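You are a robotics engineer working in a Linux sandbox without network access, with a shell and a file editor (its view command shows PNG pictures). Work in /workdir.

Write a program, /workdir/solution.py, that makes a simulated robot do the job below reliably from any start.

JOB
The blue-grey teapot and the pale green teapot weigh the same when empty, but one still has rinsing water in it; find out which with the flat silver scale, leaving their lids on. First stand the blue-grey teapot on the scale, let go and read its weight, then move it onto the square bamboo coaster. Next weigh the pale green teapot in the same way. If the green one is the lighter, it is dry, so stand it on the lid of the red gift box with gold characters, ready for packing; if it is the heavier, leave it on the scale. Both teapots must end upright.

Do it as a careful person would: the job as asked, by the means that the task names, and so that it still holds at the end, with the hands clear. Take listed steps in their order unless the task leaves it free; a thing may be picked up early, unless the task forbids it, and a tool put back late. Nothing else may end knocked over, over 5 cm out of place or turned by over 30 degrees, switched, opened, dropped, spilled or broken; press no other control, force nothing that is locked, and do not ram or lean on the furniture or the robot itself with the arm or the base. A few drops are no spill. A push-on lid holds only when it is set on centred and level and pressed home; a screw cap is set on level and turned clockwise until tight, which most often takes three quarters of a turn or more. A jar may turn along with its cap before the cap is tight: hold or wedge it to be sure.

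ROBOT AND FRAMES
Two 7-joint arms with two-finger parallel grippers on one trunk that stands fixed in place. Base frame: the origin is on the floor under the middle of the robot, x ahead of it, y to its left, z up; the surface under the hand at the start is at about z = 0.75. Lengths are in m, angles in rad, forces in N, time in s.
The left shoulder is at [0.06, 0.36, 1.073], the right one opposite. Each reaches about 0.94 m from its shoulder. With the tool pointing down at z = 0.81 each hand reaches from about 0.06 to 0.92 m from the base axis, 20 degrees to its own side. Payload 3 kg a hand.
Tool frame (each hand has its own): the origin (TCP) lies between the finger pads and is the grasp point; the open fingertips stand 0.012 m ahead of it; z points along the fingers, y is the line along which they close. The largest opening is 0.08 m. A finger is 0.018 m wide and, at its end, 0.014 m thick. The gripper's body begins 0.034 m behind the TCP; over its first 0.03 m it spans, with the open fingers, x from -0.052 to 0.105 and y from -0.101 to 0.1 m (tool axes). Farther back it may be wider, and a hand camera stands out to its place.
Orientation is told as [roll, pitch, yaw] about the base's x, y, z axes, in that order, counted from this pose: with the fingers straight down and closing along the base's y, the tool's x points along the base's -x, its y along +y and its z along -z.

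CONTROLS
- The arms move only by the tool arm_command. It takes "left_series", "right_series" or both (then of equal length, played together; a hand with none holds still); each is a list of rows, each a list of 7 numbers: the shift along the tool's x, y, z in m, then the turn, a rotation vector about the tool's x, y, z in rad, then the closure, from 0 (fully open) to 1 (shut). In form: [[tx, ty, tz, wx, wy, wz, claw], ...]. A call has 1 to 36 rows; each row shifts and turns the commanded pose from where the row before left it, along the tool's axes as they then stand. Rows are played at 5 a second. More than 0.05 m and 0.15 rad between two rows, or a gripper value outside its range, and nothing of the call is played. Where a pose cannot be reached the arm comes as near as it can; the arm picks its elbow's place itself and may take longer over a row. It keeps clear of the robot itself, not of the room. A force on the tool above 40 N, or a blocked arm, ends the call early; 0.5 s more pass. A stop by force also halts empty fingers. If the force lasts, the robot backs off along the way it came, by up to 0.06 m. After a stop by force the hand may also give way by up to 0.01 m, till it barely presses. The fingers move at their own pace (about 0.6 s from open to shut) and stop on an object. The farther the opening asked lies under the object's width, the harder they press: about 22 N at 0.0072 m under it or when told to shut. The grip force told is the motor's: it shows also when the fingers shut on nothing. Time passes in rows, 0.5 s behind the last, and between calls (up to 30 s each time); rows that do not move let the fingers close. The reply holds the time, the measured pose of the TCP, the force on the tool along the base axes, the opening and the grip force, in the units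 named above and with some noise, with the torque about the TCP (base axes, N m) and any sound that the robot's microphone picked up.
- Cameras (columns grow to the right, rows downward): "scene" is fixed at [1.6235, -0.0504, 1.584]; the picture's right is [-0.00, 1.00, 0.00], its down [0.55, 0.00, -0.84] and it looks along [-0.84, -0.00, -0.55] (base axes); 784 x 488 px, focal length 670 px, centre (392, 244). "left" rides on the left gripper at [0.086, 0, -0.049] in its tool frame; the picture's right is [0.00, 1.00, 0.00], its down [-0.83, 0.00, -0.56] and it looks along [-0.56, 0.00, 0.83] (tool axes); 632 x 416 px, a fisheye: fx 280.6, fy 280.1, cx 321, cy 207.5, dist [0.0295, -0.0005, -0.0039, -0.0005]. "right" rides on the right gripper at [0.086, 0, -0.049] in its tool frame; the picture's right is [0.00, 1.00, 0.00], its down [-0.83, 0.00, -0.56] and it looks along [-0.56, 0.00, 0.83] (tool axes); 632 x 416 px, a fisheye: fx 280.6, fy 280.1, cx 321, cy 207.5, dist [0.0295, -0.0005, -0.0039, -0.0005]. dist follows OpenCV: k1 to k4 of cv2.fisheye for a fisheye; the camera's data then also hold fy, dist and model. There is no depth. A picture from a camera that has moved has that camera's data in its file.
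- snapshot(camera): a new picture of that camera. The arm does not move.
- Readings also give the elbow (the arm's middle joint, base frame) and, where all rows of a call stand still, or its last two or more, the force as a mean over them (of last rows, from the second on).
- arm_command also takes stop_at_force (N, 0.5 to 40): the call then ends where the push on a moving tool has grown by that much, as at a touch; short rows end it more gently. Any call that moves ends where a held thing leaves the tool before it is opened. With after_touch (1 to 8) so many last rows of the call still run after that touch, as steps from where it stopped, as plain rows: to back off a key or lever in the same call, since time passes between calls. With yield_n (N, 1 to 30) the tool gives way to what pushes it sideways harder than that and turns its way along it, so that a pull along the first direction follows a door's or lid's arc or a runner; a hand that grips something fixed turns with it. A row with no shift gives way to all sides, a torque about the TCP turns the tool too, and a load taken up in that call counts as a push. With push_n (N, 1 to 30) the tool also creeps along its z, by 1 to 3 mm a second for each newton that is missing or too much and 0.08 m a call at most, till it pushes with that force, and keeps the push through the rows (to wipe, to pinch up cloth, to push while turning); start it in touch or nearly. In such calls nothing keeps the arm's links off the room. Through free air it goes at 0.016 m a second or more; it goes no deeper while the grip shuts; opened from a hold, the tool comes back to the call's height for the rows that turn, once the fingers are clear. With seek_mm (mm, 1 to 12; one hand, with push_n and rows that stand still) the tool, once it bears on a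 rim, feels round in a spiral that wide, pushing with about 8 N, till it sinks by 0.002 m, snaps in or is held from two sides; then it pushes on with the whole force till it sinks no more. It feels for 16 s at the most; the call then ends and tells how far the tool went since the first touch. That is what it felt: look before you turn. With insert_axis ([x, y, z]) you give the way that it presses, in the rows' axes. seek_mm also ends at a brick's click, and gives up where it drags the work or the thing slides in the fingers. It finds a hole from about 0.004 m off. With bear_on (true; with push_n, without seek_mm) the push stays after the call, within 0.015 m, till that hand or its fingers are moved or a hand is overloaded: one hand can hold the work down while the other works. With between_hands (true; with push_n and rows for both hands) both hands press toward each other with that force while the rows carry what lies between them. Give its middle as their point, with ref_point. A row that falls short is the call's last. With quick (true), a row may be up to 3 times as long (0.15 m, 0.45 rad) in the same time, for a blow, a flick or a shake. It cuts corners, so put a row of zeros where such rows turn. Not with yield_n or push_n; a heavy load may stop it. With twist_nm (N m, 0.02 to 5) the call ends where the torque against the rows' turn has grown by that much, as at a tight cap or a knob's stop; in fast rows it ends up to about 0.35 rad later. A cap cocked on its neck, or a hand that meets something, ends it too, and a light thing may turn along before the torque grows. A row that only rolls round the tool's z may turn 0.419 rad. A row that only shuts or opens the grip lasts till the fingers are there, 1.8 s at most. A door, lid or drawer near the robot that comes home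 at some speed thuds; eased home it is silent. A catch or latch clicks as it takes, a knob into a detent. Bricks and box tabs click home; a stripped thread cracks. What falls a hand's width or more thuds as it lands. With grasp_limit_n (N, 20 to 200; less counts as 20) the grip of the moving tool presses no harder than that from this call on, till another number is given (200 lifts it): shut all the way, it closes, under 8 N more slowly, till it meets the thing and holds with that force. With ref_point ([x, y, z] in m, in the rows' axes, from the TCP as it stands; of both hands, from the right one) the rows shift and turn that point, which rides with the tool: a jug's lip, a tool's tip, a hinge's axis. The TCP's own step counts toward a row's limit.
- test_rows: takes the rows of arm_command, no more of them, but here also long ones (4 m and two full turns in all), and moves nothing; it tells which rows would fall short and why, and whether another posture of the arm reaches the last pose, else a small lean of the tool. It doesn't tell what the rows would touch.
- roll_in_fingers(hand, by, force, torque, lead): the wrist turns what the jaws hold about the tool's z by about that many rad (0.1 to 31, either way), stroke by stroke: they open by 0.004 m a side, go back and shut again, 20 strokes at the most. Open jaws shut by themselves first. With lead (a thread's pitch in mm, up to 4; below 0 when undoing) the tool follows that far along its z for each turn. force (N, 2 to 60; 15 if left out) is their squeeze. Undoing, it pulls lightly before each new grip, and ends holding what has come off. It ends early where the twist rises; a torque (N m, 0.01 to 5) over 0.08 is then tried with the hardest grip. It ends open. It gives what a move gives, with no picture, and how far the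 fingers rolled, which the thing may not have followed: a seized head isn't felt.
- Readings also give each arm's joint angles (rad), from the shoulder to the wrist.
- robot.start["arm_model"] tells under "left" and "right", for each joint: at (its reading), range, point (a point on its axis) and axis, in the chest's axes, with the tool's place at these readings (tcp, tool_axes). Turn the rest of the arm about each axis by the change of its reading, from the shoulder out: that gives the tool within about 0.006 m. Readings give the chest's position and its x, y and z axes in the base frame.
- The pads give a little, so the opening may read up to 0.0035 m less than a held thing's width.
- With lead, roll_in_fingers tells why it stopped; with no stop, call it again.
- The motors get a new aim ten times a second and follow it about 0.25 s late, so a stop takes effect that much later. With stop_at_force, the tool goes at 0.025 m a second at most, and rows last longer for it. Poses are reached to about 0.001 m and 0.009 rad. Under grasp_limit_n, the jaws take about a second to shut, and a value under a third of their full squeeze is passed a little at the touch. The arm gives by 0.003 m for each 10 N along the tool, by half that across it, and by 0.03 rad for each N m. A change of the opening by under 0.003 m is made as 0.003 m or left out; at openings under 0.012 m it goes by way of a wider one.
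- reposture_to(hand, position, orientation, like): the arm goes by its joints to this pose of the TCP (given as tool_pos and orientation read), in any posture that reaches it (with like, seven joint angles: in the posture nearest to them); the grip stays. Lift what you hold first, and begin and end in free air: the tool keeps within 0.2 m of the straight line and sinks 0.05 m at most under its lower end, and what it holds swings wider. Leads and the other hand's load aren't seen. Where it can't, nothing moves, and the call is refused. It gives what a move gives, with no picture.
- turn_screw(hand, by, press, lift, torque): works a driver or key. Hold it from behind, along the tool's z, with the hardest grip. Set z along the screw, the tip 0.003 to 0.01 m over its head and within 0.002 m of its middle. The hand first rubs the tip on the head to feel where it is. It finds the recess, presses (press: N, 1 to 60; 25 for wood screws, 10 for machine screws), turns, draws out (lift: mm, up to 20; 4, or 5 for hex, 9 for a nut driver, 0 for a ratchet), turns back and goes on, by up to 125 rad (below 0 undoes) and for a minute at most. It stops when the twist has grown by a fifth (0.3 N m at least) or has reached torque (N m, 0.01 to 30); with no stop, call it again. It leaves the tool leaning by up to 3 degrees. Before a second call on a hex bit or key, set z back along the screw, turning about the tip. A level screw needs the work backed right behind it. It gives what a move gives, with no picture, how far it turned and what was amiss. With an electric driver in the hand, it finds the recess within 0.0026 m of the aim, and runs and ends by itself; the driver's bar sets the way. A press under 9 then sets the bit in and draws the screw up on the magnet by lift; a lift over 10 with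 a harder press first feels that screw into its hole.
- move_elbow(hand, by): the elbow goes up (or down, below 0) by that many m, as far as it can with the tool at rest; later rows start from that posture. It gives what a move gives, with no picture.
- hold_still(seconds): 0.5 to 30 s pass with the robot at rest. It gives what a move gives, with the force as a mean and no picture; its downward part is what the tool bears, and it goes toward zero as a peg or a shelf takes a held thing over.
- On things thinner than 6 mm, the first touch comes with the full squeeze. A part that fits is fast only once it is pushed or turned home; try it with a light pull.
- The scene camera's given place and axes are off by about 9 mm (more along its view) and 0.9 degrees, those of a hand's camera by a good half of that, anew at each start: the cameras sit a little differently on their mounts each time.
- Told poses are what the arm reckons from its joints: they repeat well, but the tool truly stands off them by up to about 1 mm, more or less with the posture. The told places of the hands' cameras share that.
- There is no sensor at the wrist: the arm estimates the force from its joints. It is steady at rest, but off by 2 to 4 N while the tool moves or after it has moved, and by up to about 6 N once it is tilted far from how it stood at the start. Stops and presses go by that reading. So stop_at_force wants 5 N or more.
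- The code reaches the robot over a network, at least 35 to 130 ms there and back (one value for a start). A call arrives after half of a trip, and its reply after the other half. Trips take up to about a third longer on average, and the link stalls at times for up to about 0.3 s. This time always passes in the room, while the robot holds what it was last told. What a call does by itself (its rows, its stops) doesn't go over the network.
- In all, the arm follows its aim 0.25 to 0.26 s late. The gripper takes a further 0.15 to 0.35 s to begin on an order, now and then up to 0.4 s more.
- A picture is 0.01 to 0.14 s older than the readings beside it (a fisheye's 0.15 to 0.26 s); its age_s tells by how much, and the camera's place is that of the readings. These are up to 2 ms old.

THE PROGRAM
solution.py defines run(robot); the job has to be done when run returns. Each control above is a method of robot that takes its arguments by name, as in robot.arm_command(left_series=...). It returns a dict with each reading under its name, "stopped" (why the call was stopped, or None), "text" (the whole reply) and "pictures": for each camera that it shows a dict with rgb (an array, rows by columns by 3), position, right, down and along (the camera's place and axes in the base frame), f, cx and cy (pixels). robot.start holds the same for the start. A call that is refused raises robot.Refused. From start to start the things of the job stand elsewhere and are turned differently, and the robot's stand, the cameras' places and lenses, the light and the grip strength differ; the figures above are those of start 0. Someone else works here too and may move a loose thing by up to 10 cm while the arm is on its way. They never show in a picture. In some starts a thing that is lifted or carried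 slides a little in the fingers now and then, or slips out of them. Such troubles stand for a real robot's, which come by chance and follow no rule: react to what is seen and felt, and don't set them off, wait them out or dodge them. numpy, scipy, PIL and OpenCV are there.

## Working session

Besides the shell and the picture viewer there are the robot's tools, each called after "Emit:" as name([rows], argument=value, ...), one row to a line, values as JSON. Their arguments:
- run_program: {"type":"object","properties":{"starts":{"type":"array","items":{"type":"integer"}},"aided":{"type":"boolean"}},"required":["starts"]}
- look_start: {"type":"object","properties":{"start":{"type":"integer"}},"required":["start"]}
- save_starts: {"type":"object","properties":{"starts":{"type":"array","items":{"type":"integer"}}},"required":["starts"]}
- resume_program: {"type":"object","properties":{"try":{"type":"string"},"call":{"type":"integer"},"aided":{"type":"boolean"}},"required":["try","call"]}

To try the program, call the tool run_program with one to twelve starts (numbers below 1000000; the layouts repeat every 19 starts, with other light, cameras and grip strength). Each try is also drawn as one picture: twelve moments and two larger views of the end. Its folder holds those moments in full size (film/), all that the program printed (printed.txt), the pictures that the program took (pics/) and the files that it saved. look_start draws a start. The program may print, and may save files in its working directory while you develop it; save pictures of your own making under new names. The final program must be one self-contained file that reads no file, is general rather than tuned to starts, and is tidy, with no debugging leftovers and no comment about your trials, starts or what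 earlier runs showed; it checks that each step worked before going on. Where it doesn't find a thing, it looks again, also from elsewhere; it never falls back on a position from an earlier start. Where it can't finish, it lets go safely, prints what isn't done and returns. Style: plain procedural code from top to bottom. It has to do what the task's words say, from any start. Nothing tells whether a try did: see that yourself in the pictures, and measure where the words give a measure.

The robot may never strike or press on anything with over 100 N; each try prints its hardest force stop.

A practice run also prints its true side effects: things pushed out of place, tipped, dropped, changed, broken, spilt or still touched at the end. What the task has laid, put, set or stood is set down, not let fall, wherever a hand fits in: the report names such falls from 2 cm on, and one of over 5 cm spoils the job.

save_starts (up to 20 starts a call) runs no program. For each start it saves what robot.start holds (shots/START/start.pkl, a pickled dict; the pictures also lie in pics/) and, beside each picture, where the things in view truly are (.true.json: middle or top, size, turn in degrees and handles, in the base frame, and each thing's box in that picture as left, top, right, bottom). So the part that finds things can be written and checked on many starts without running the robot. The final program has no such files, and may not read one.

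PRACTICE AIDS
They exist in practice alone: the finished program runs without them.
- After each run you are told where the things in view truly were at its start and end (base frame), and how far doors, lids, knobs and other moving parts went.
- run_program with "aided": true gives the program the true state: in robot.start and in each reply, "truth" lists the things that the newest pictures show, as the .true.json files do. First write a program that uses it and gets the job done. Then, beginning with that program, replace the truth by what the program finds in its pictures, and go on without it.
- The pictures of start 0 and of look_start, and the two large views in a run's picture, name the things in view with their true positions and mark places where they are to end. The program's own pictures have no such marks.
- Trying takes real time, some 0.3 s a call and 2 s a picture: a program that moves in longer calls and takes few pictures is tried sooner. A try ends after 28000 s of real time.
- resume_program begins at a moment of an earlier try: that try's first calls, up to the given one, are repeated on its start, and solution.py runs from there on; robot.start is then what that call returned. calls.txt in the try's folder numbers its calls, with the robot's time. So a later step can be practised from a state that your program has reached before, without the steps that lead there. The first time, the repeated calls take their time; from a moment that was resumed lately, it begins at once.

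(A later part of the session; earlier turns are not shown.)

View /workdir/v/m0.png

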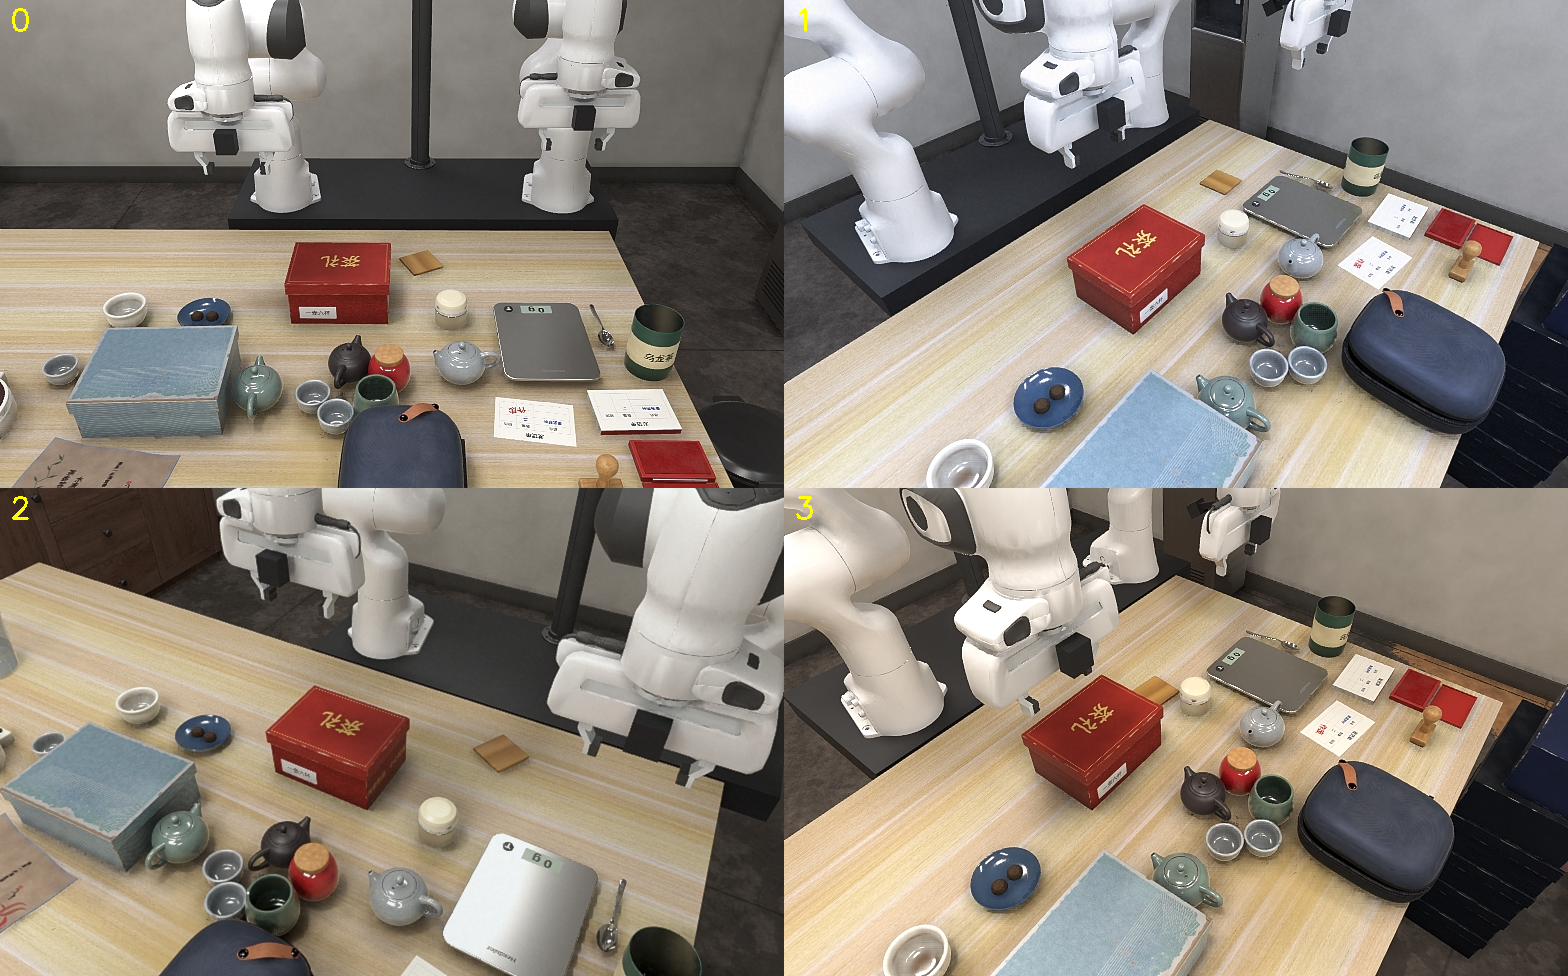

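View /workdir/v/m4.png

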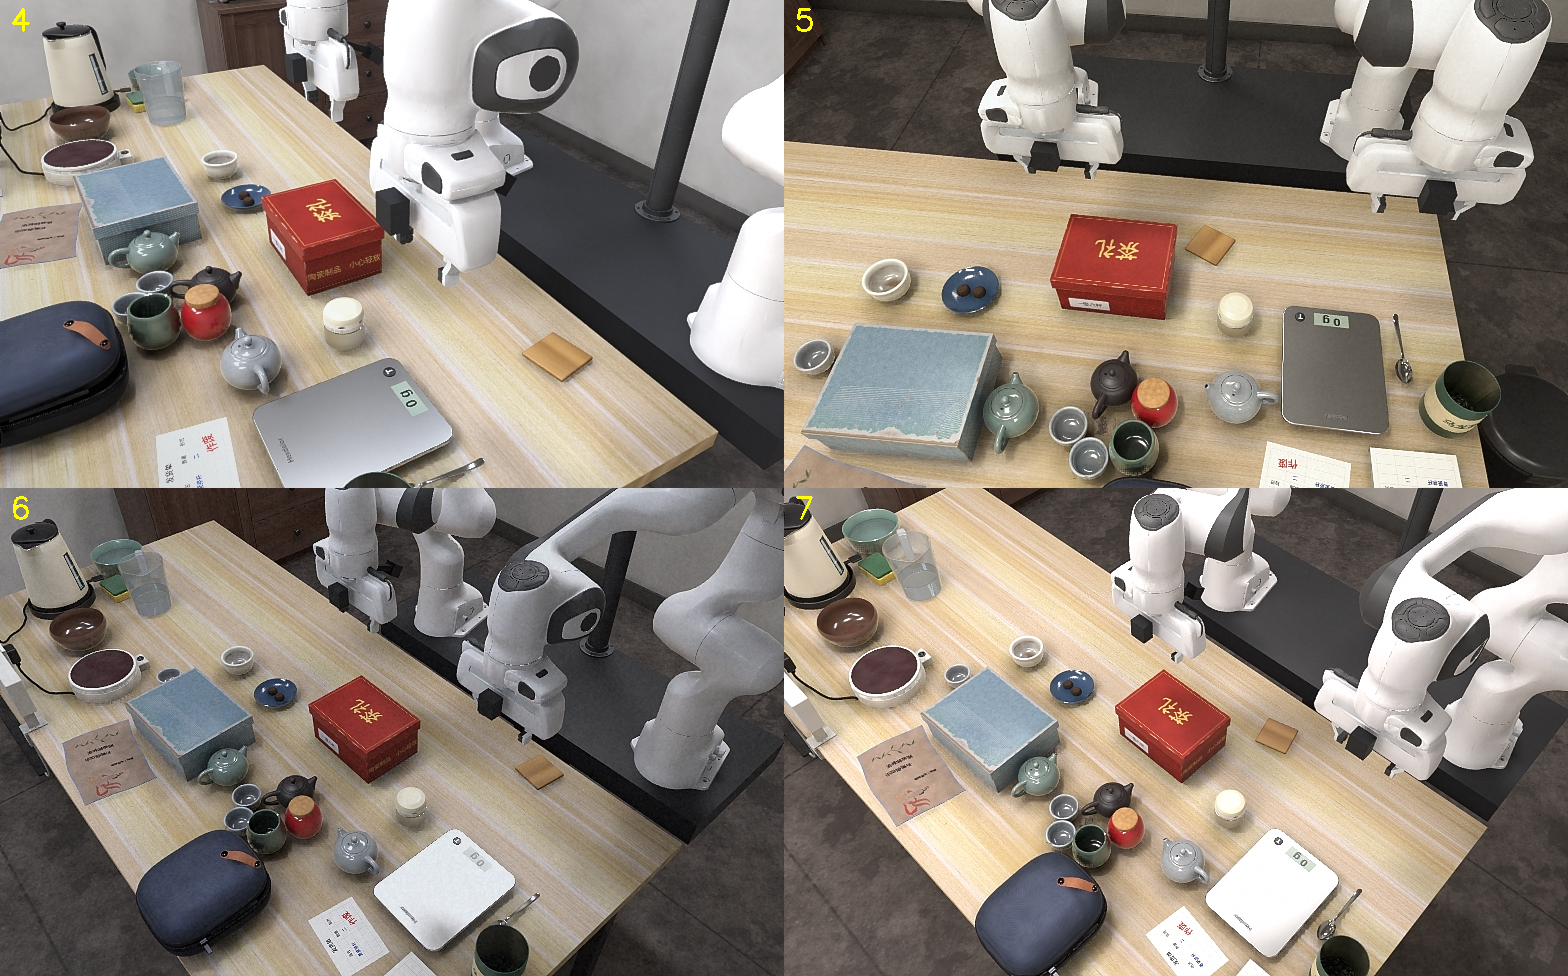

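View /workdir/v/m8.png

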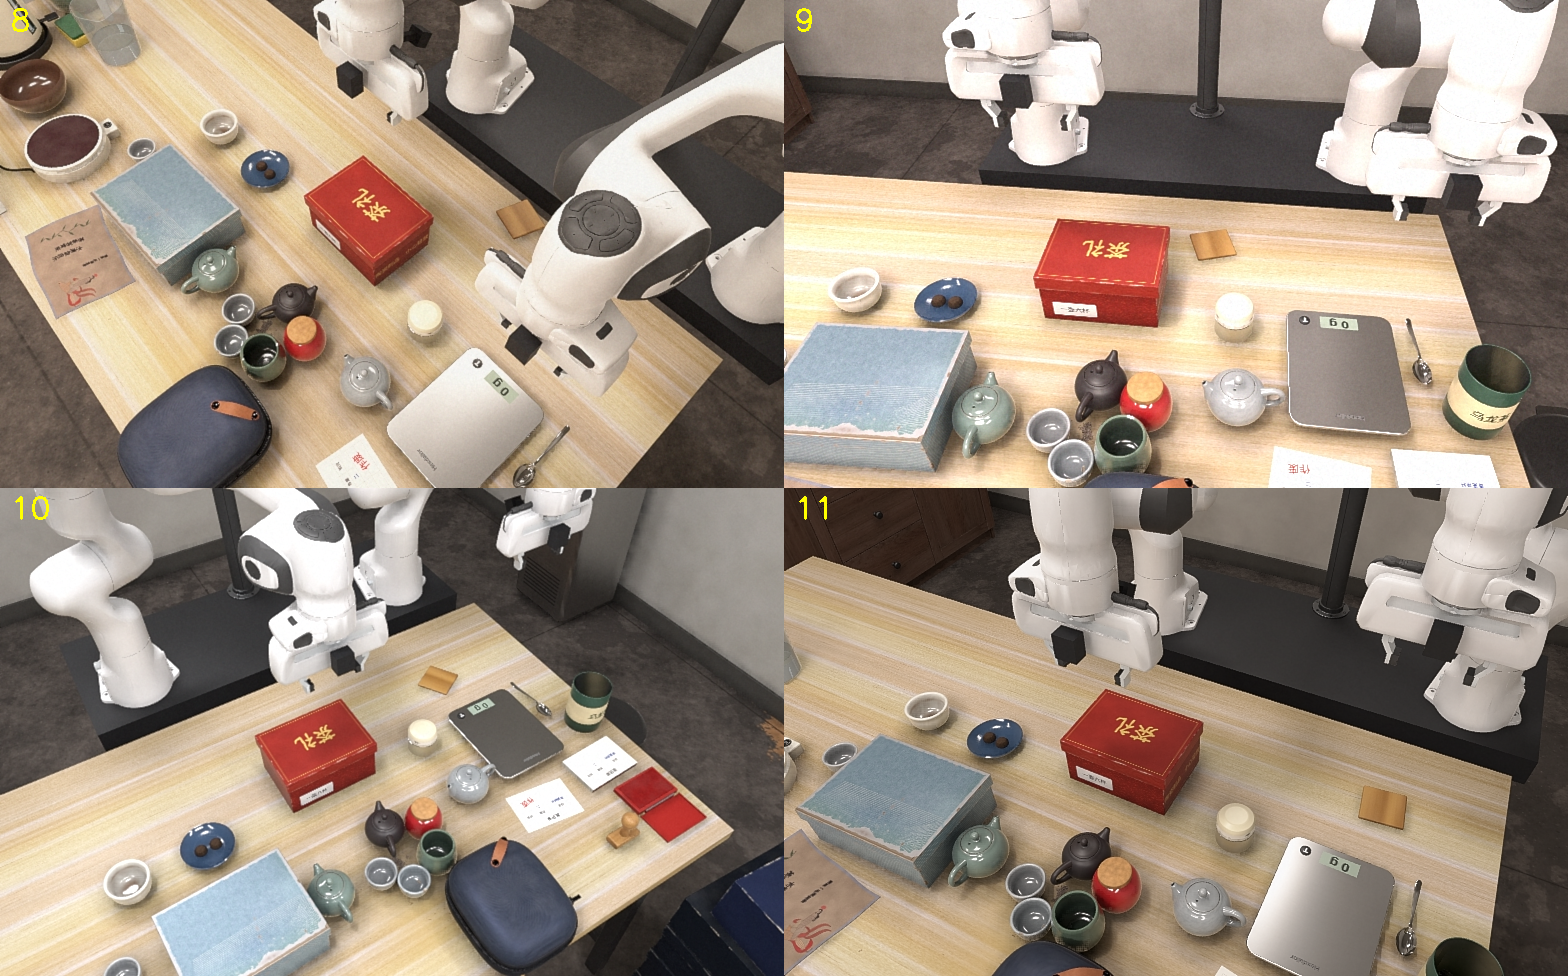

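View /workdir/v/m12.png

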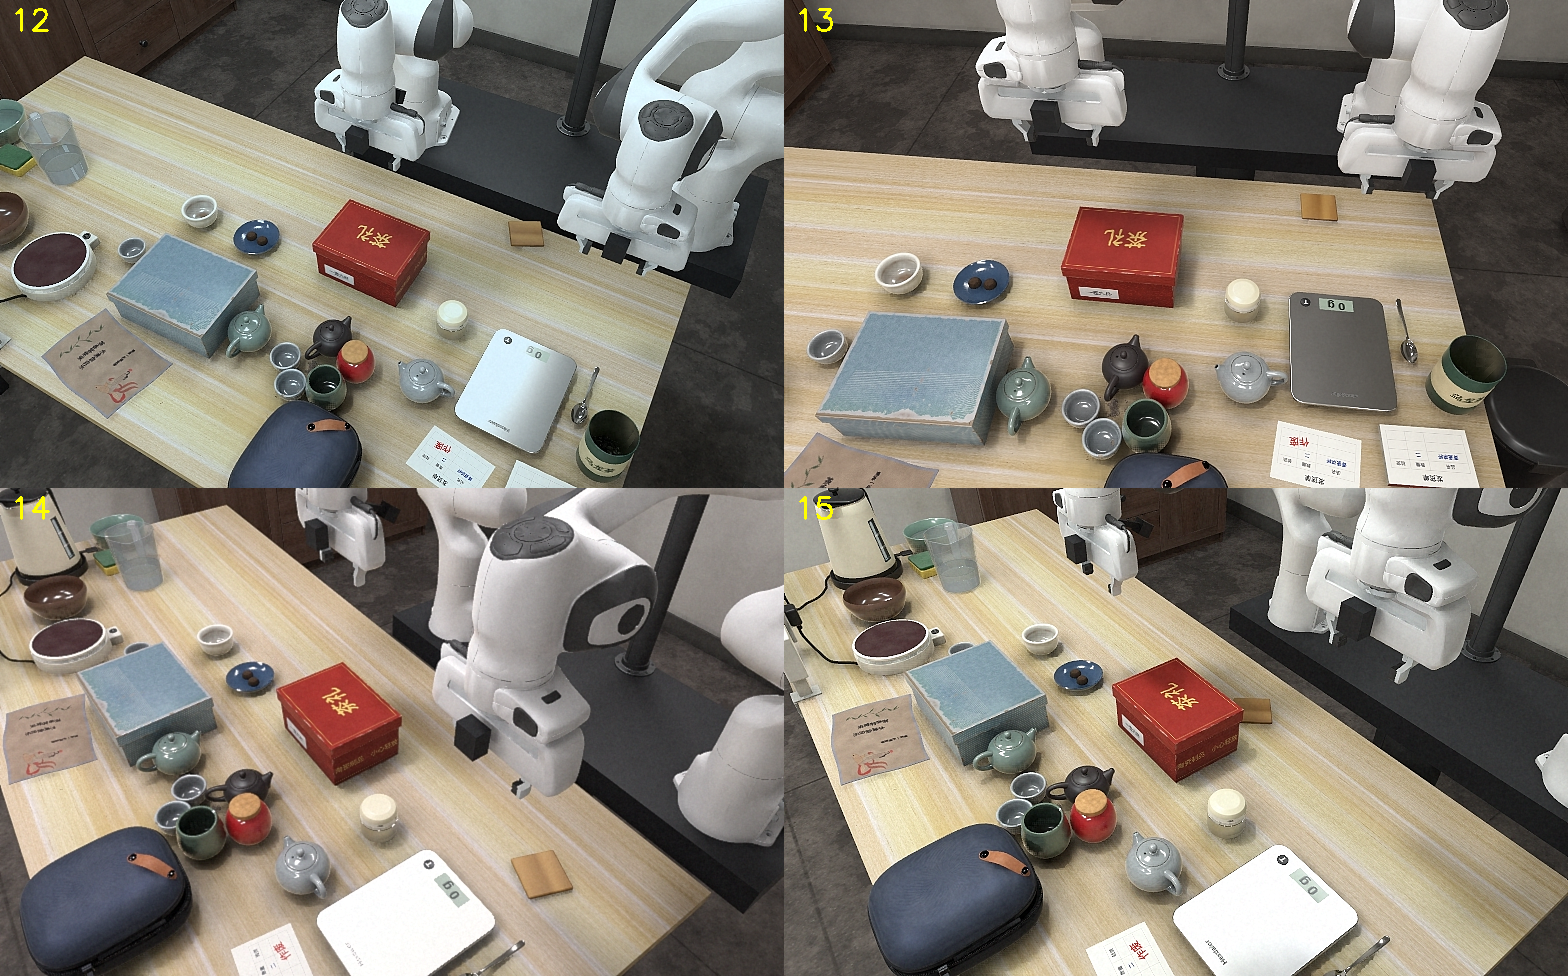

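```bash
cd /workdir; cat > lib0.py <<'E'
import numpy as np, cv2, pickle
from scipy.spatial.transform import Rotation as Rot
R0=np.diag([-1.,1.,-1.])
def rot(roll=0,pitch=0,yaw=0): return Rot.from_euler('xyz',[roll,pitch,yaw]).as_matrix()@R0
class S: pass
def pose(r,h): return np.array(r[h+'_tool_pos']),rot(*r[h+'_orientation'])
def rows_to(p,R,p1,R1,claw,step=0.04,turn=0.13):
    w=Rot.from_matrix(R.T@R1).as_rotvec()
    n=int(max(1,np.ceil(np.linalg.norm(p1-p)/step),np.ceil(np.linalg.norm(w)/turn)))
    rows=[];dR=Rot.from_rotvec(w/n).as_matrix()
    for i in range(n):
        rows.append([*(R.T@(p1-p)/n),*(w/n),claw]);R=R@dR
    return [[float(x) for x in r] for r in rows]
def go(robot,h,p1,R1,claw=0,step=0.04,turn=0.13,**kw):
    p,R=pose(S.r,h)
    rows=rows_to(p,R,np.array(p1,float),R1,claw,step,turn)
    for i in range(0,len(rows),36):
        S.r=robot.arm_command(**{h+'_series':rows[i:i+36]},**kw)
        if S.r['stopped']: break
    p,R=pose(S.r,h)
    print('go',h,np.round(p1,4),'->',p,S.r[h+'_orientation'],'F',S.r[h+'_force'],'M',S.r[h+'_moment'],'w',S.r[h+'_gripper_width'],S.r[h+'_grasp_force'],S.r['stopped'],list(S.r.get('pictures',{})))
    return S.r
def look_at(target,yaw,elev,dist):
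    # camera looks at target, heading yaw, elev below horizontal
    R=rot(0,elev-np.arctan2(0.8268,0.5625),yaw)
    al=R@np.array([-0.5625,0,0.8268])
    c=np.array(target)-al*dist
    return c-R@np.array([0.086,0,-0.049]),R
E
cat lib0.py > solution.py; cat >> solution.py <<'E'
def run(robot):
    S.r=robot.start
    out=[]
    def snap(h):
        r=robot.snapshot(camera=h); out.append((h,r['pictures'][h],r.get('truth')))
        return r
    r=go(robot,'left',[0.55,0.2,1.0],rot())
    print(r['text'])
    b=[0.68,0.01,0.78]
    for yaw,el,d in [(0,1.57,0.22),(0,0.97,0.2),(0,0.7,0.2),(-0.8,0.9,0.2),(-1.57,0.97,0.2),(-1.57,1.4,0.2),(-2.3,0.9,0.2),(-1.2,1.2,0.2)]:
        p,R=look_at(b,yaw,el,d); print(p)
        go(robot,'left',p,R); r=snap('left')
    print(r['text'])
    p,R=look_at([0.515,0.17,0.768],0,1.2,0.2)
    go(robot,'left',p,R); r=snap('left')
    go(robot,'left',[0.45,0.35,1.05],rot())
    g=[0.748,-0.34,0.78]
    for yaw,el,d in [(0,1.4,0.24),(0,0.97,0.23),(-0.8,0.97,0.22),(-1.57,0.97,0.22),(-1.57,1.4,0.24),(-1.57,0.8,0.24),(-2.0,0.97,0.22)]:
        p,R=look_at(g,yaw,el,d); print(p)
        go(robot,'right',p,R); r=snap('right')
    pickle.dump(out,open('views.pkl','wb'))
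E
```

```text
(no output)
```

Emit:
run_program(starts=[2], aided=true)

```text
start 2: the program ran to its end; ended at 35 s after 34 calls; force stops 0; side effects: none; picture: runs/002_start2/film.png
truly, at the start (base frame, m): teapot middle [0.68, 0.019, 0.778], turned -90.0 degrees; tea scale pan top [0.618, 0.17, 0.768], turned -90.0 degrees; bamboo coaster middle [0.301, 0.024, 0.753], turned -29.0 degrees; teapot middle [0.758, -0.34, 0.779], turned -178.0 degrees; small gift box lid middle [0.47, -0.22, 0.837], turned -90.0 degrees; tea tin middle [0.655, 0.35, 0.805], turned -90.0 degrees; tea scale middle [0.6, 0.17, 0.759], turned -90.0 degrees; teaspoon middle [0.545, 0.29, 0.757], turned 0.0 degrees; clay teapot lid middle [0.681, -0.188, 0.807], turned -90.0 degrees; small gift box middle [0.47, -0.22, 0.798], turned -90.0 degrees; cork stopper middle [0.709, -0.117, 0.816], turned -90.0 degrees; tea scale tare button middle [0.514, 0.115, 0.769], slid to -0.0 (shut 0.0, open 0.002); clay teapot middle [0.691, -0.19, 0.777], turned 164.0 degrees; order pad middle [0.772, 0.29, 0.755], turned -88.0 degrees; teapot lid middle [0.68, 0.01, 0.81], turned -20.0 degrees; dial middle [0.53, 0.0, 0.798], turned to 0.0 degrees (shut 0.0, open 355.0)
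truly, at the end (base frame, m): teapot middle [0.68, 0.019, 0.778], turned -90.0 degrees; tea scale pan top [0.618, 0.17, 0.768], turned -90.0 degrees; bamboo coaster middle [0.301, 0.024, 0.753], turned -29.0 degrees; teapot middle [0.758, -0.34, 0.779], turned -178.0 degrees; small gift box lid middle [0.47, -0.22, 0.837], turned -90.0 degrees; teapot lid middle [0.748, -0.34, 0.812], turned -18.0 degrees; tea cup middle [0.762, -0.244, 0.767], turned -90.0 degrees; clay teapot lid middle [0.681, -0.188, 0.807], turned -90.0 degrees; chipped tea cup middle [0.806, -0.201, 0.767], turned -90.0 degrees; clay teapot middle [0.691, -0.19, 0.777], turned 164.0 degrees; worn gift box lid middle [0.743, -0.503, 0.82], turned -88.0 degrees; tea jar middle [0.783, -0.137, 0.783], turned -90.0 degrees; cork stopper middle [0.709, -0.117, 0.816], turned -90.0 degrees; tea caddy middle [0.709, -0.117, 0.782], turned -90.0 degrees; worn gift box middle [0.743, -0.503, 0.789], turned -88.0 degrees; travel case lid middle [0.942, -0.092, 0.836], turned to 3.9 degrees (shut 0.0, open 125.0)
truly, parts that move: tea scale tare button slides from 0 (shut) to 2 (open) mm: -0 at the start, -0 to -0 on the way, -0 at the end; dial turns from 0 (shut) to 355 (open) degrees: 0 at the start, 0 to 0 on the way, 0 at the end; travel case lid turns from 0 (shut) to 125 (open) degrees: 3.9 at the start, 3.9 to 3.9 on the way, 3.9 at the end
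0.16, -0.07, 0.0] w 0.08 0.1 None []
[0.65564256 0.03507936 0.89410364]
go left [0.6556 0.0351 0.8941] -> [0.655  0.0351 0.8932] [0.0, -0.07, -0.805] F [0.2, -0.4, 0.7] M [-0.01, -0.22, -0.12] w 0.08 0.1 None []
[0.67997858 0.03689447 0.89626946]
go left [0.68   0.0369 0.8963] -> [0.6804 0.037  0.8964] [0.002, -0.01, -1.569] F [-0.1, 0.4, 0.4] M [-0.23, -0.31, -0.09] w 0.08 0.1 None []
[ 0.68001913 -0.01402318  0.89689648]
go left [ 0.68   -0.014   0.8969] -> [ 0.6792 -0.0149  0.8966] [0.0, 0.433, -1.569] F [1.8, -0.9, -1.9] M [-0.08, -0.07, 0.01] w 0.08 0.1 None []
[0.70329356 0.03607047 0.89410364]
go left [0.7033 0.0361 0.8941] -> [0.7032 0.0362 0.8942] [0.005, -0.075, -2.308] F [0.3, 0.0, -0.3] M [-0.2, -0.15, -0.04] w 0.08 0.1 None []
[0.68011616 0.00970121 0.899339  ]
go left [0.6801 0.0097 0.8993] -> [0.6813 0.0099 0.8994] [-0.004, 0.227, -1.194] F [0.8, -0.8, -0.6] M [0.16, 0.0, -0.08] w 0.08 0.0 None []
taken
go left [0.5153 0.17   0.8873] -> [0.5149 0.1702 0.8873] [0.002, 0.22, 0.004] F [1.3, -0.4, 0.0] M [0.11, -0.23, -0.24] w 0.08 0.1 None []
go left [0.45 0.35 1.05] -> [0.4515 0.3499 1.0507] [0.0, 0.0, -0.004] F [0.3, -0.8, -0.2] M [-0.04, -0.06, -0.1] w 0.08 0.1 None []
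[ 0.76522449 -0.34        0.93631455]
go right [ 0.7652 -0.34    0.9363] -> [ 0.764  -0.3407  0.9365] [0.003, 0.424, 0.004] F [1.8, 0.0, 0.7] M [0.08, 0.26, -0.01] w 0.08 0.1 None []
[ 0.7041465  -0.34        0.92101608]
go right [ 0.7041 -0.34    0.921 ] -> [ 0.705  -0.3395  0.9212] [-0.005, -0.003, -0.005] F [1.3, 0.3, 0.2] M [0.0, 0.24, 0.0] w 0.08 0.0 None []
[ 0.72138546 -0.31259665  0.91276721]
go right [ 0.7214 -0.3126  0.9128] -> [ 0.7213 -0.3124  0.9129] [-0.002, 0.002, -0.799] F [0.8, 0.4, -0.3] M [-0.07, 0.13, 0.02] w 0.08 0.1 None []
[ 0.74796958 -0.30179952  0.91276721]
go right [ 0.748  -0.3018  0.9128] -> [ 0.7483 -0.3025  0.9125] [-0.002, -0.003, -1.574] F [0.6, -0.3, 1.4] M [-0.02, 0.11, -0.03] w 0.08 0.1 None []
[ 0.74801372 -0.35722448  0.93631455]
go right [ 0.748  -0.3572  0.9363] -> [ 0.7473 -0.3556  0.9371] [0.012, 0.424, -1.56] F [2.4, 1.1, -1.0] M [-0.05, 0.34, 0.13] w 0.08 0.0 None []
[ 0.74794104 -0.26595417  0.91873764]
go right [ 0.7479 -0.266   0.9187] -> [ 0.7483 -0.267   0.9186] [-0.005, -0.173, -1.569] F [0.9, -0.5, 1.9] M [0.08, 0.13, -0.09] w 0.08 0.0 None []
[ 0.76389701 -0.30526439  0.91276721]
go right [ 0.7639 -0.3053  0.9128] -> [ 0.7637 -0.3048  0.9128] [0.002, -0.004, -2.006] F [1.6, 1.5, -0.9] M [-0.13, 0.35, 0.04] w 0.08 0.1 None []
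```

```bash
cd /workdir; ls -R runs/002_start2 | head -70; head -20 runs/002_start2/printed.txt; cat runs/002_start2/calls.txt | head; cat > sheet.py <<'E'
import cv2,sys,numpy as np,glob
def sheet(files,out,cols=2,scale=1.0,crop=None):
    ims=[]
    for f in files:
        im=cv2.imread(f) if isinstance(f,str) else f
        if crop: im=im[crop[1]:crop[3],crop[0]:crop[2]]
        im=cv2.resize(im,None,fx=scale,fy=scale,interpolation=cv2.INTER_CUBIC)
        if isinstance(f,str): cv2.putText(im,f.split('/')[-1],(5,20),0,0.6,(0,255,255),2)
        ims.append(im)
    H=max(i.shape[0] for i in ims);W=max(i.shape[1] for i in ims)
    ims=[cv2.copyMakeBorder(i,0,H-i.shape[0],0,W-i.shape[1],0) for i in ims]
    while len(ims)%cols: ims.append(ims[0]*0)
    cv2.imwrite(out,np.vstack([np.hstack(ims[i:i+cols]) for i in range(0,len(ims),cols)]))
E
python3 -c "
from sheet import *
f=sorted(glob.glob('runs/002_start2/pics/*left.png'));print(f)
sheet(f[-9:],'v/a.png',3,1.7,(170,70,470,320))
f=sorted(glob.glob('runs/002_start2/pics/*right.png'));print(f)
sheet(f[-7:],'v/b.png',3,1.7,(170,70,470,320))
"
```

```text
runs/002_start2:
calls.txt
film
film.png
pics
printed.txt
solution.py
views.pkl

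runs/002_start2/film:
00_0s.png
01_5s.png
02_5s.png
03_11s.png
04_11s.png
05_17s.png
06_17s.png
07_24s.png
08_24s.png
09_30s.png
10_30s.png
11_35s.png

runs/002_start2/pics:
000_left.json
000_left.png
000_right.json
000_right.png
000_scene.json
000_scene.png
003_left.json
003_left.png
006_left.json
006_left.png
008_left.json
008_left.png
010_left.json
010_left.png
013_left.json
013_left.png
015_left.json
015_left.png
017_left.json
017_left.png
020_left.json
020_left.png
022_left.json
022_left.png
026_right.json
026_right.png
028_right.json
028_right.png
030_right.json
030_right.png
033_right.json
033_right.png
035_right.json
035_right.png
037_right.json
037_right.png
039_right.json
039_right.png
go left [0.55 0.2  1.  ] -> [0.5498 0.1998 1.    ] [0.0, -0.002, -0.002] F [0.2, 0.3, 0.8] M [-0.02, -0.03, 0.04] w 0.08 0.0 None []
clock: 1.5
left_tool_pos: [0.5498, 0.1998, 1.0]
left_orientation: [0.0, -0.002, -0.002]
left_force: [0.2, 0.3, 0.8]
left_moment: [-0.02, -0.03, 0.04]
left_gripper_width: 0.08
left_grasp_force: 0.0
left_joint angles: [0.194, -0.01, 0.122, 2.276, 0.0, 0.874, 0.314]
left_elbow: [0.135, 0.335, 1.39]
right_tool_pos: [0.5388, -0.227, 1.122]
right_orientation: [0.0, 0.0, -0.001]
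right_force: [0.5, -0.6, 0.1]
right_moment: [0.07, 0.02, 0.0]
right_gripper_width: 0.08
right_grasp_force: 0.1
right_joint angles: [0.168, -0.187, 0.098, 2.147, 0.019, 1.182, 0.257]
right_elbow: [0.08, -0.348, 1.3991]
left joints allow a turn about the tool's z of: [3.84, -1.745]
chest position: [0.0002, -0.0001, 1.0731]
1 1.5 s arm_command
2 3.8 s arm_command
3 3.9 s snapshot
4 5.5 s arm_command
5 5.5 s snapshot
6 6.7 s arm_command
7 6.8 s snapshot
8 8.9 s arm_command
9 8.9 s snapshot
10 10.7 s arm_command
['runs/002_start2/pics/000_left.png', 'runs/002_start2/pics/003_left.png', 'runs/002_start2/pics/006_left.png', 'runs/002_start2/pics/008_left.png', 'runs/002_start2/pics/010_left.png', 'runs/002_start2/pics/013_left.png', 'runs/002_start2/pics/015_left.png', 'runs/002_start2/pics/017_left.png', 'runs/002_start2/pics/020_left.png', 'runs/002_start2/pics/022_left.png']
['runs/002_start2/pics/000_right.png', 'runs/002_start2/pics/026_right.png', 'runs/002_start2/pics/028_right.png', 'runs/002_start2/pics/030_right.png', 'runs/002_start2/pics/033_right.png', 'runs/002_start2/pics/035_right.png', 'runs/002_start2/pics/037_right.png', 'runs/002_start2/pics/039_right.png']
```

View /workdir/v/a.png

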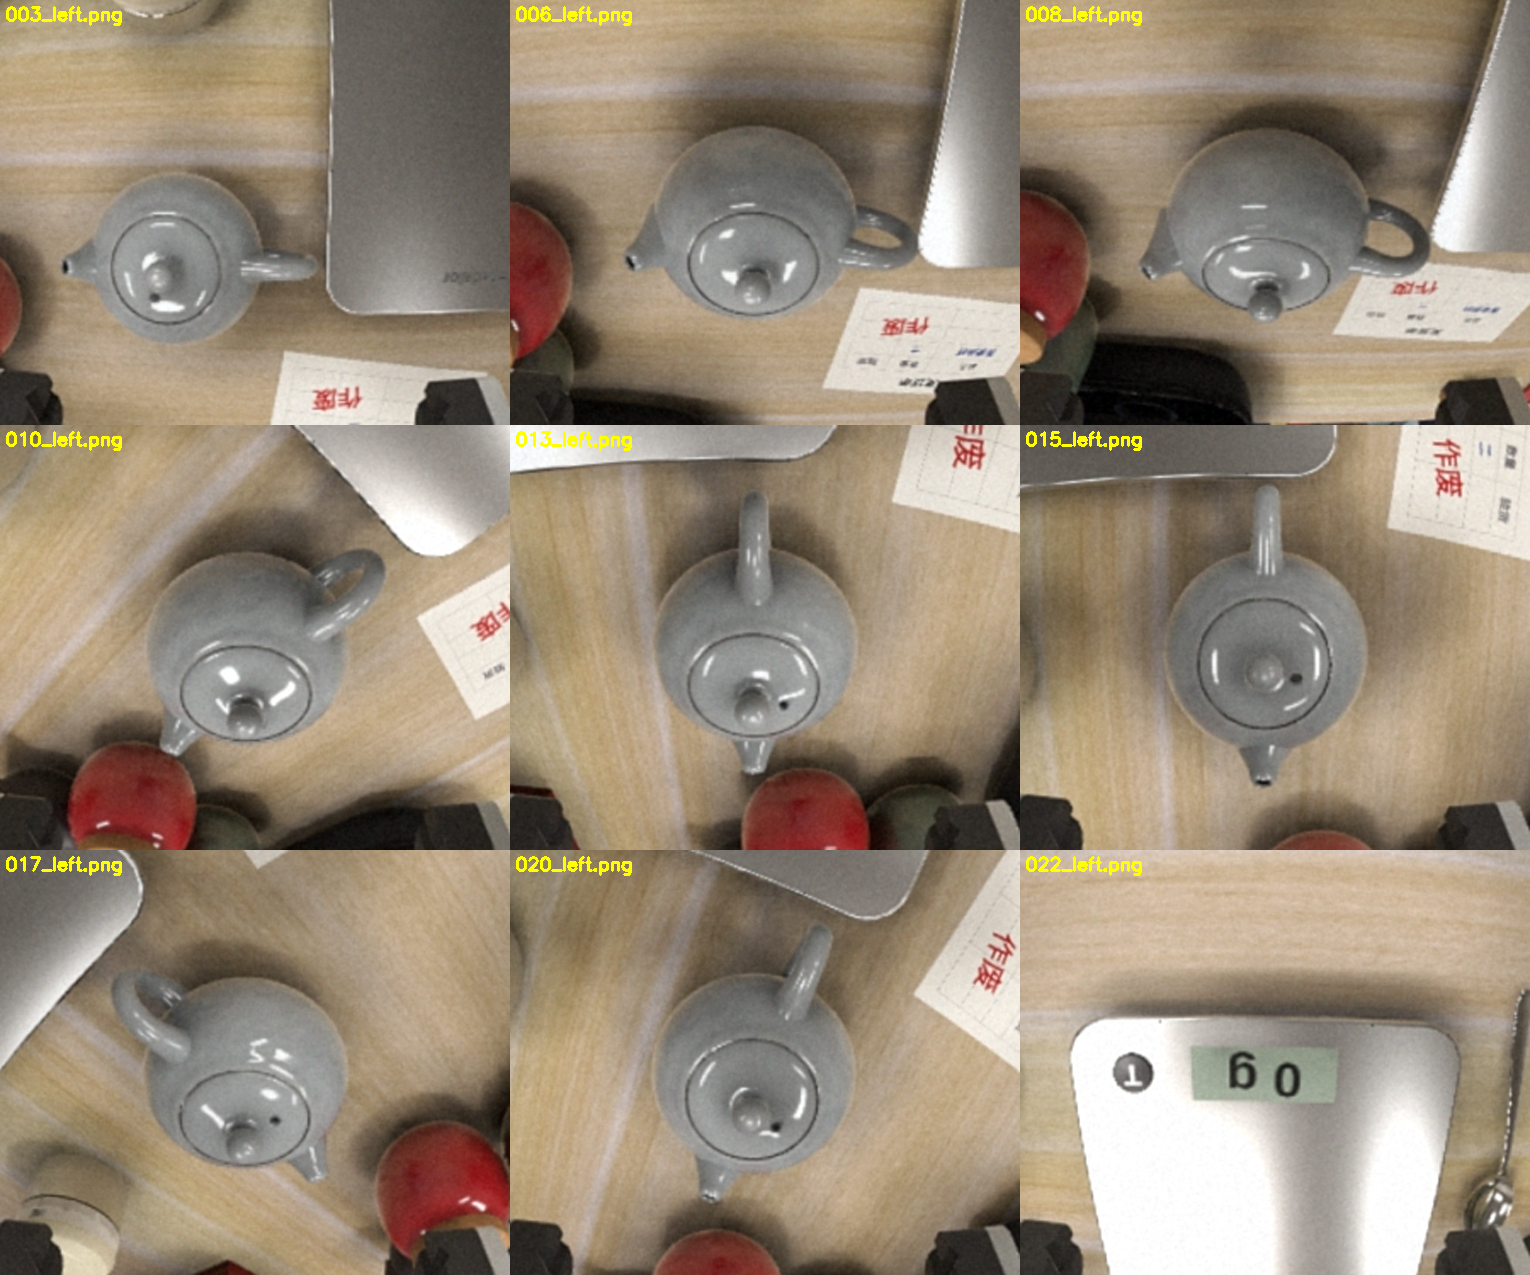

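View /workdir/v/b.png

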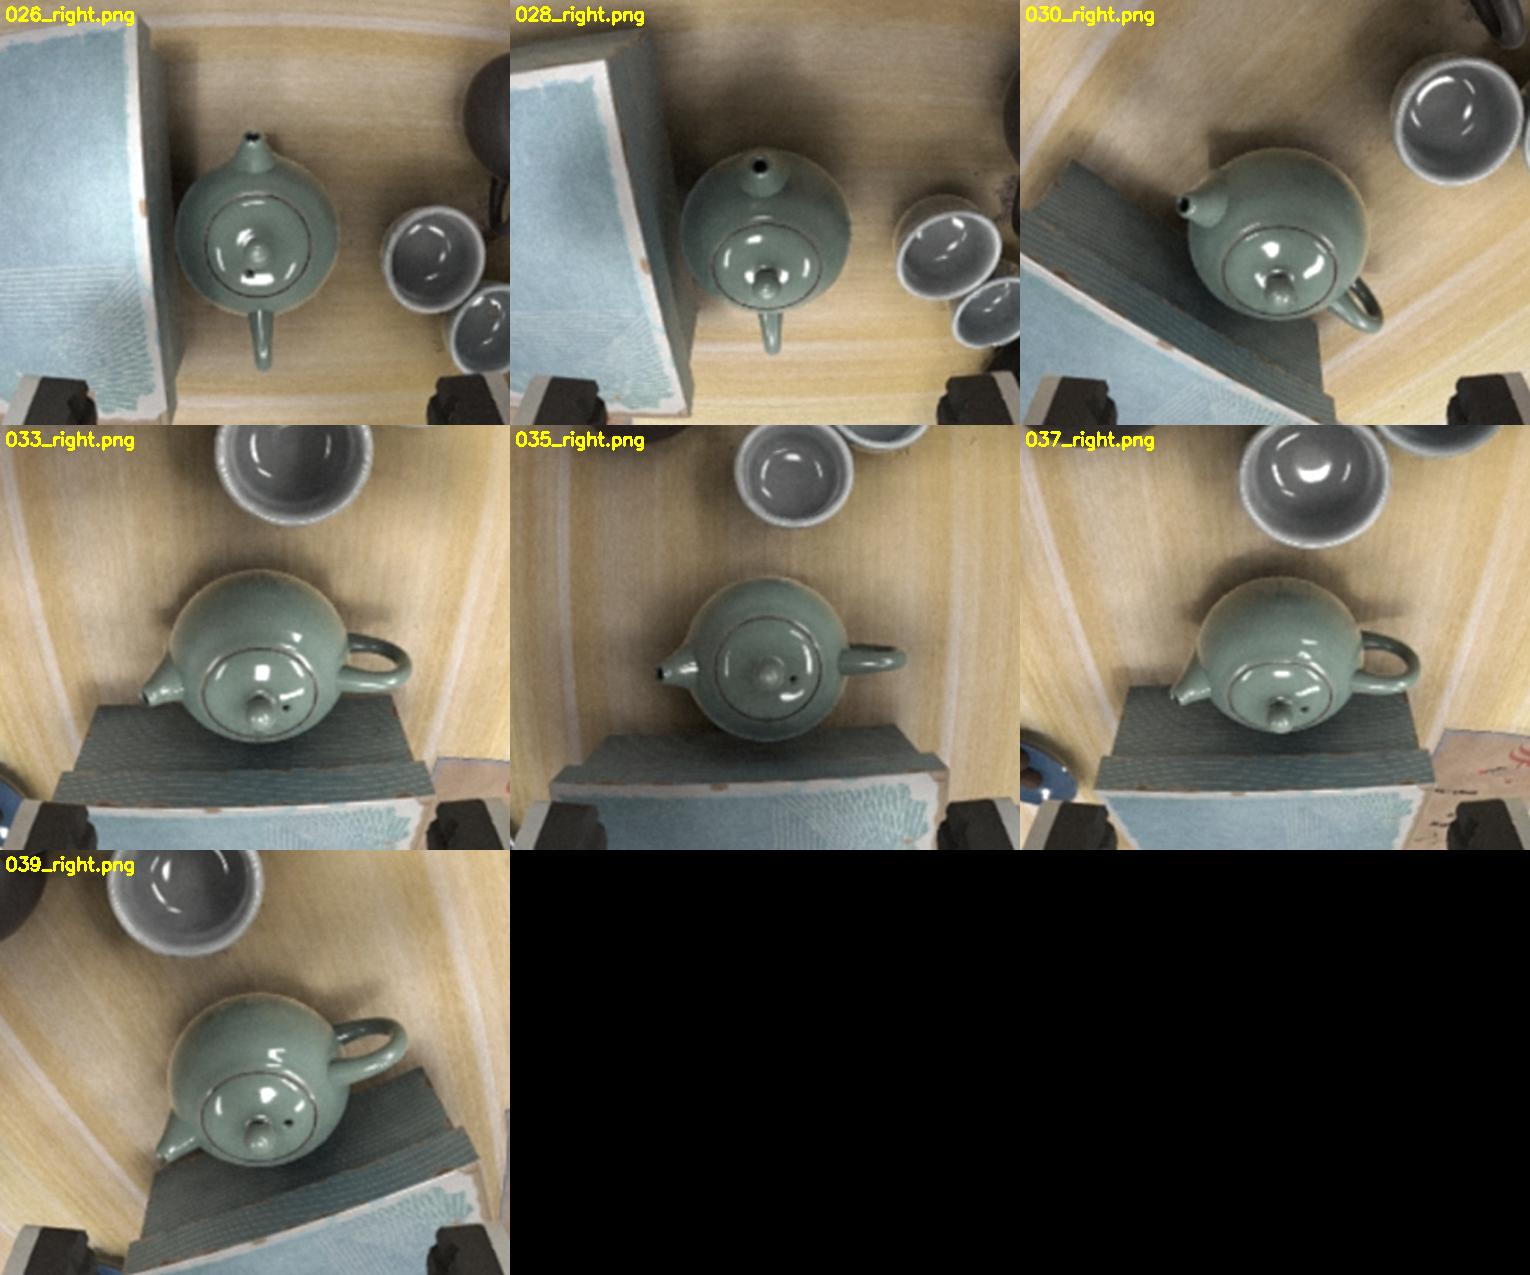

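```bash
cd /workdir; cp runs/002_start2/views.pkl views2.pkl; cat lib0.py > solution.py; cat >> solution.py <<'E'
def run(robot):
    S.r=robot.start
    out=[]
    def snap(h):
        r=robot.snapshot(camera=h); out.append((h,r['pictures'][h],{k:v for k,v in r.items() if k!='pictures'}))
        return r
    # right hand at rest, left camera looks at it from its side
    go(robot,'right',[0.55,-0.1,1.0],rot())
    p,R=look_at([0.55,-0.1,1.03],-1.57,0.0,0.36); print(p)
    go(robot,'left',p,R); snap('left')
    go(robot,'right',[0.55,-0.1,1.0],rot(0,0,1.57)); snap('left')
    go(robot,'right',[0.55,-0.1,1.0],rot(0,0,1.57),claw=1); robot.hold_still(seconds=1); snap('left'); snap('right')
    go(robot,'right',[0.55,-0.1,1.0],rot(0,0,0),claw=1); snap('left')
    go(robot,'right',[0.55,-0.1,1.0],rot(0,0,-1.57),claw=0.5); snap('left'); snap('right')
    go(robot,'right',[0.55,-0.3,1.0],rot(0,0,0),claw=0); snap('right')
    print(S.r['text'])
    p,R=pose(S.r,'right')
    for yaw in (3.14,-3.14):
      for x in (0.82,0.86,0.88,0.91):
        for th in (0,0.2,0.35):
            R1=Rot.from_euler('y',-th).as_matrix()@rot(0,0,yaw)
            rows=rows_to(p,R,np.array([0.6,-0.3,0.95]),rot(0,0,yaw/2),0,4,4)+rows_to(np.array([0.6,-0.3,0.95]),rot(0,0,yaw/2),np.array([x,-0.29,0.8]),R1,0,4,4)
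            try: print(yaw,x,th,robot.test_rows(right_series=rows)['text'][:400])
            except robot.Refused as e: print('ref',e)
    print(robot.test_rows(right_series=rows))
    pickle.dump(out,open('views.pkl','wb'))
E
```

```text
(no output)
```

Emit:
run_program(starts=[2], aided=true)

```text
start 2: the program ran to its end; ended at 23 s after 41 calls; force stops 0; side effects: none; picture: runs/003_start2/film.png
truly, at the start (base frame, m): teapot middle [0.68, 0.019, 0.778], turned -90.0 degrees; tea scale pan top [0.618, 0.17, 0.768], turned -90.0 degrees; bamboo coaster middle [0.301, 0.024, 0.753], turned -29.0 degrees; teapot middle [0.758, -0.34, 0.779], turned -178.0 degrees; small gift box lid middle [0.47, -0.22, 0.837], turned -90.0 degrees; tea tin middle [0.655, 0.35, 0.805], turned -90.0 degrees; tea scale middle [0.6, 0.17, 0.759], turned -90.0 degrees; teaspoon middle [0.545, 0.29, 0.757], turned 0.0 degrees; clay teapot lid middle [0.681, -0.188, 0.807], turned -90.0 degrees; small gift box middle [0.47, -0.22, 0.798], turned -90.0 degrees; cork stopper middle [0.709, -0.117, 0.816], turned -90.0 degrees; tea scale tare button middle [0.514, 0.115, 0.769], slid to -0.0 (shut 0.0, open 0.002); clay teapot middle [0.691, -0.19, 0.777], turned 164.0 degrees; order pad middle [0.772, 0.29, 0.755], turned -88.0 degrees; teapot lid middle [0.68, 0.01, 0.81], turned -20.0 degrees; dial middle [0.53, 0.0, 0.798], turned to 0.0 degrees (shut 0.0, open 355.0)
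truly, at the end (base frame, m): teapot middle [0.68, 0.019, 0.778], turned -90.0 degrees; tea scale pan top [0.618, 0.17, 0.768], turned -90.0 degrees; bamboo coaster middle [0.301, 0.024, 0.753], turned -29.0 degrees; teapot middle [0.758, -0.34, 0.779], turned -178.0 degrees; small gift box lid middle [0.47, -0.22, 0.837], turned -90.0 degrees; small gift box middle [0.47, -0.22, 0.798], turned -90.0 degrees; clay teapot lid middle [0.681, -0.188, 0.807], turned -90.0 degrees; teapot lid middle [0.748, -0.34, 0.812], turned -18.0 degrees; clay teapot middle [0.691, -0.19, 0.777], turned 164.0 degrees; pressed tea button middle [0.53, -0.475, 0.761], turned -90.0 degrees; cork stopper middle [0.709, -0.117, 0.816], turned -90.0 degrees; tea dish middle [0.53, -0.49, 0.759], turned -90.0 degrees; tea scale tare button middle [0.514, 0.115, 0.769], slid to -0.0 (shut 0.0, open 0.002); tea scale middle [0.6, 0.17, 0.759], turned -90.0 degrees; pressed tea button middle [0.53, -0.505, 0.761], turned -90.0 degrees; tea cup middle [0.762, -0.244, 0.767], turned -90.0 degrees
truly, parts that move: tea scale tare button slides from 0 (shut) to 2 (open) mm: -0 at the start, -0 to -0 on the way, -0 at the end; dial turns from 0 (shut) to 355 (open) degrees: 0 at the start, 0 to 0 on the way, 0 at the end
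0.115 m and 0.541 rad; another posture of the arm reaches the last pose)', 'truth': [{'name': 'teapot', 'centre': [0.68, 0.019, 0.778], 'size': [0.121, 0.085, 0.056], 'yaw': -90.0, 'tilt': 0, 'foot_top_z': [0.75, 0.806], 'handles': [[0.68, 0.074, 0.784]]}, {'name': 'tea scale pan', 'top': [0.618, 0.17, 0.768], 'size': [0.146, 0.14], 'yaw': -90.0}, {'name': 'bamboo coaster', 'centre': [0.301, 0.024, 0.753], 'size': [0.075, 0.075, 0.007], 'yaw': -29.0, 'tilt': 0, 'foot_top_z': [0.75, 0.757]}, {'name': 'teapot', 'centre': [0.758, -0.34, 0.779], 'size': [0.127, 0.085, 0.058], 'yaw': -178.0, 'tilt': 0, 'foot_top_z': [0.75, 0.808], 'handles': [[0.816, -0.337, 0.785]]}, {'name': 'small gift box lid', 'centre': [0.47, -0.22, 0.837], 'size': [0.2, 0.15, 0.026], 'yaw': -90.0, 'tilt': 0, 'foot_top_z': [0.824, 0.85]}, {'name': 'small gift box', 'centre': [0.47, -0.22, 0.798], 'size': [0.192, 0.142, 0.096], 'yaw': -90.0, 'tilt': 0, 'foot_top_z': [0.75, 0.846]}, {'name': 'clay teapot lid', 'centre': [0.681, -0.188, 0.807], 'size': [0.042, 0.042, 0.027], 'yaw': -90.0, 'tilt': 0, 'foot_top_z': [0.794, 0.821]}, {'name': 'teapot lid', 'centre': [0.748, -0.34, 0.812], 'size': [0.047, 0.047, 0.027], 'yaw': -18.0, 'tilt': 0, 'foot_top_z': [0.798, 0.825]}, {'name': 'clay teapot', 'centre': [0.691, -0.19, 0.777], 'size': [0.121, 0.077, 0.054], 'yaw': 164.0, 'tilt': 0, 'foot_top_z': [0.75, 0.804], 'handles': [[0.744, -0.206, 0.783]]}, {'name': 'pressed tea button', 'centre': [0.53, -0.475, 0.761], 'size': [0.025, 0.025, 0.014], 'yaw': -90.0, 'tilt': 0, 'foot_top_z': [0.754, 0.768]}, {'name': 'cork stopper', 'centre': [0.709, -0.117, 0.816], 'size': [0.05, 0.05, 0.019], 'yaw': -90.0, 'tilt': 0, 'foot_top_z': [0.806, 0.825]}, {'name': 'tea dish', 'centre': [0.53, -0.49, 0.759], 'size': [0.104, 0.104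, 0.018], 'yaw': -90.0, 'tilt': 0, 'foot_top_z': [0.75, 0.768]}, {'name': 'tea scale tare button', 'centre': [0.514, 0.115, 0.769], 'handles': [[0.514, 0.115, 0.771]], 'moves': 'slides', 'axis': [0.0, 0.0, -1.0], 'now': -0.0, 'shut_open': [0.0, 0.002]}, {'name': 'tea scale', 'centre': [0.6, 0.17, 0.759], 'size': [0.17, 0.22, 0.018], 'yaw': -90.0, 'tilt': 0, 'foot_top_z': [0.75, 0.768]}, {'name': 'pressed tea button', 'centre': [0.53, -0.505, 0.761], 'size': [0.025, 0.025, 0.014], 'yaw': -90.0, 'tilt': 0, 'foot_top_z': [0.754, 0.768]}, {'name': 'tea cup', 'centre': [0.762, -0.244, 0.767], 'size': [0.06, 0.06, 0.034], 'yaw': -90.0, 'tilt': 0, 'foot_top_z': [0.75, 0.784]}], 'pictures': {}}
```

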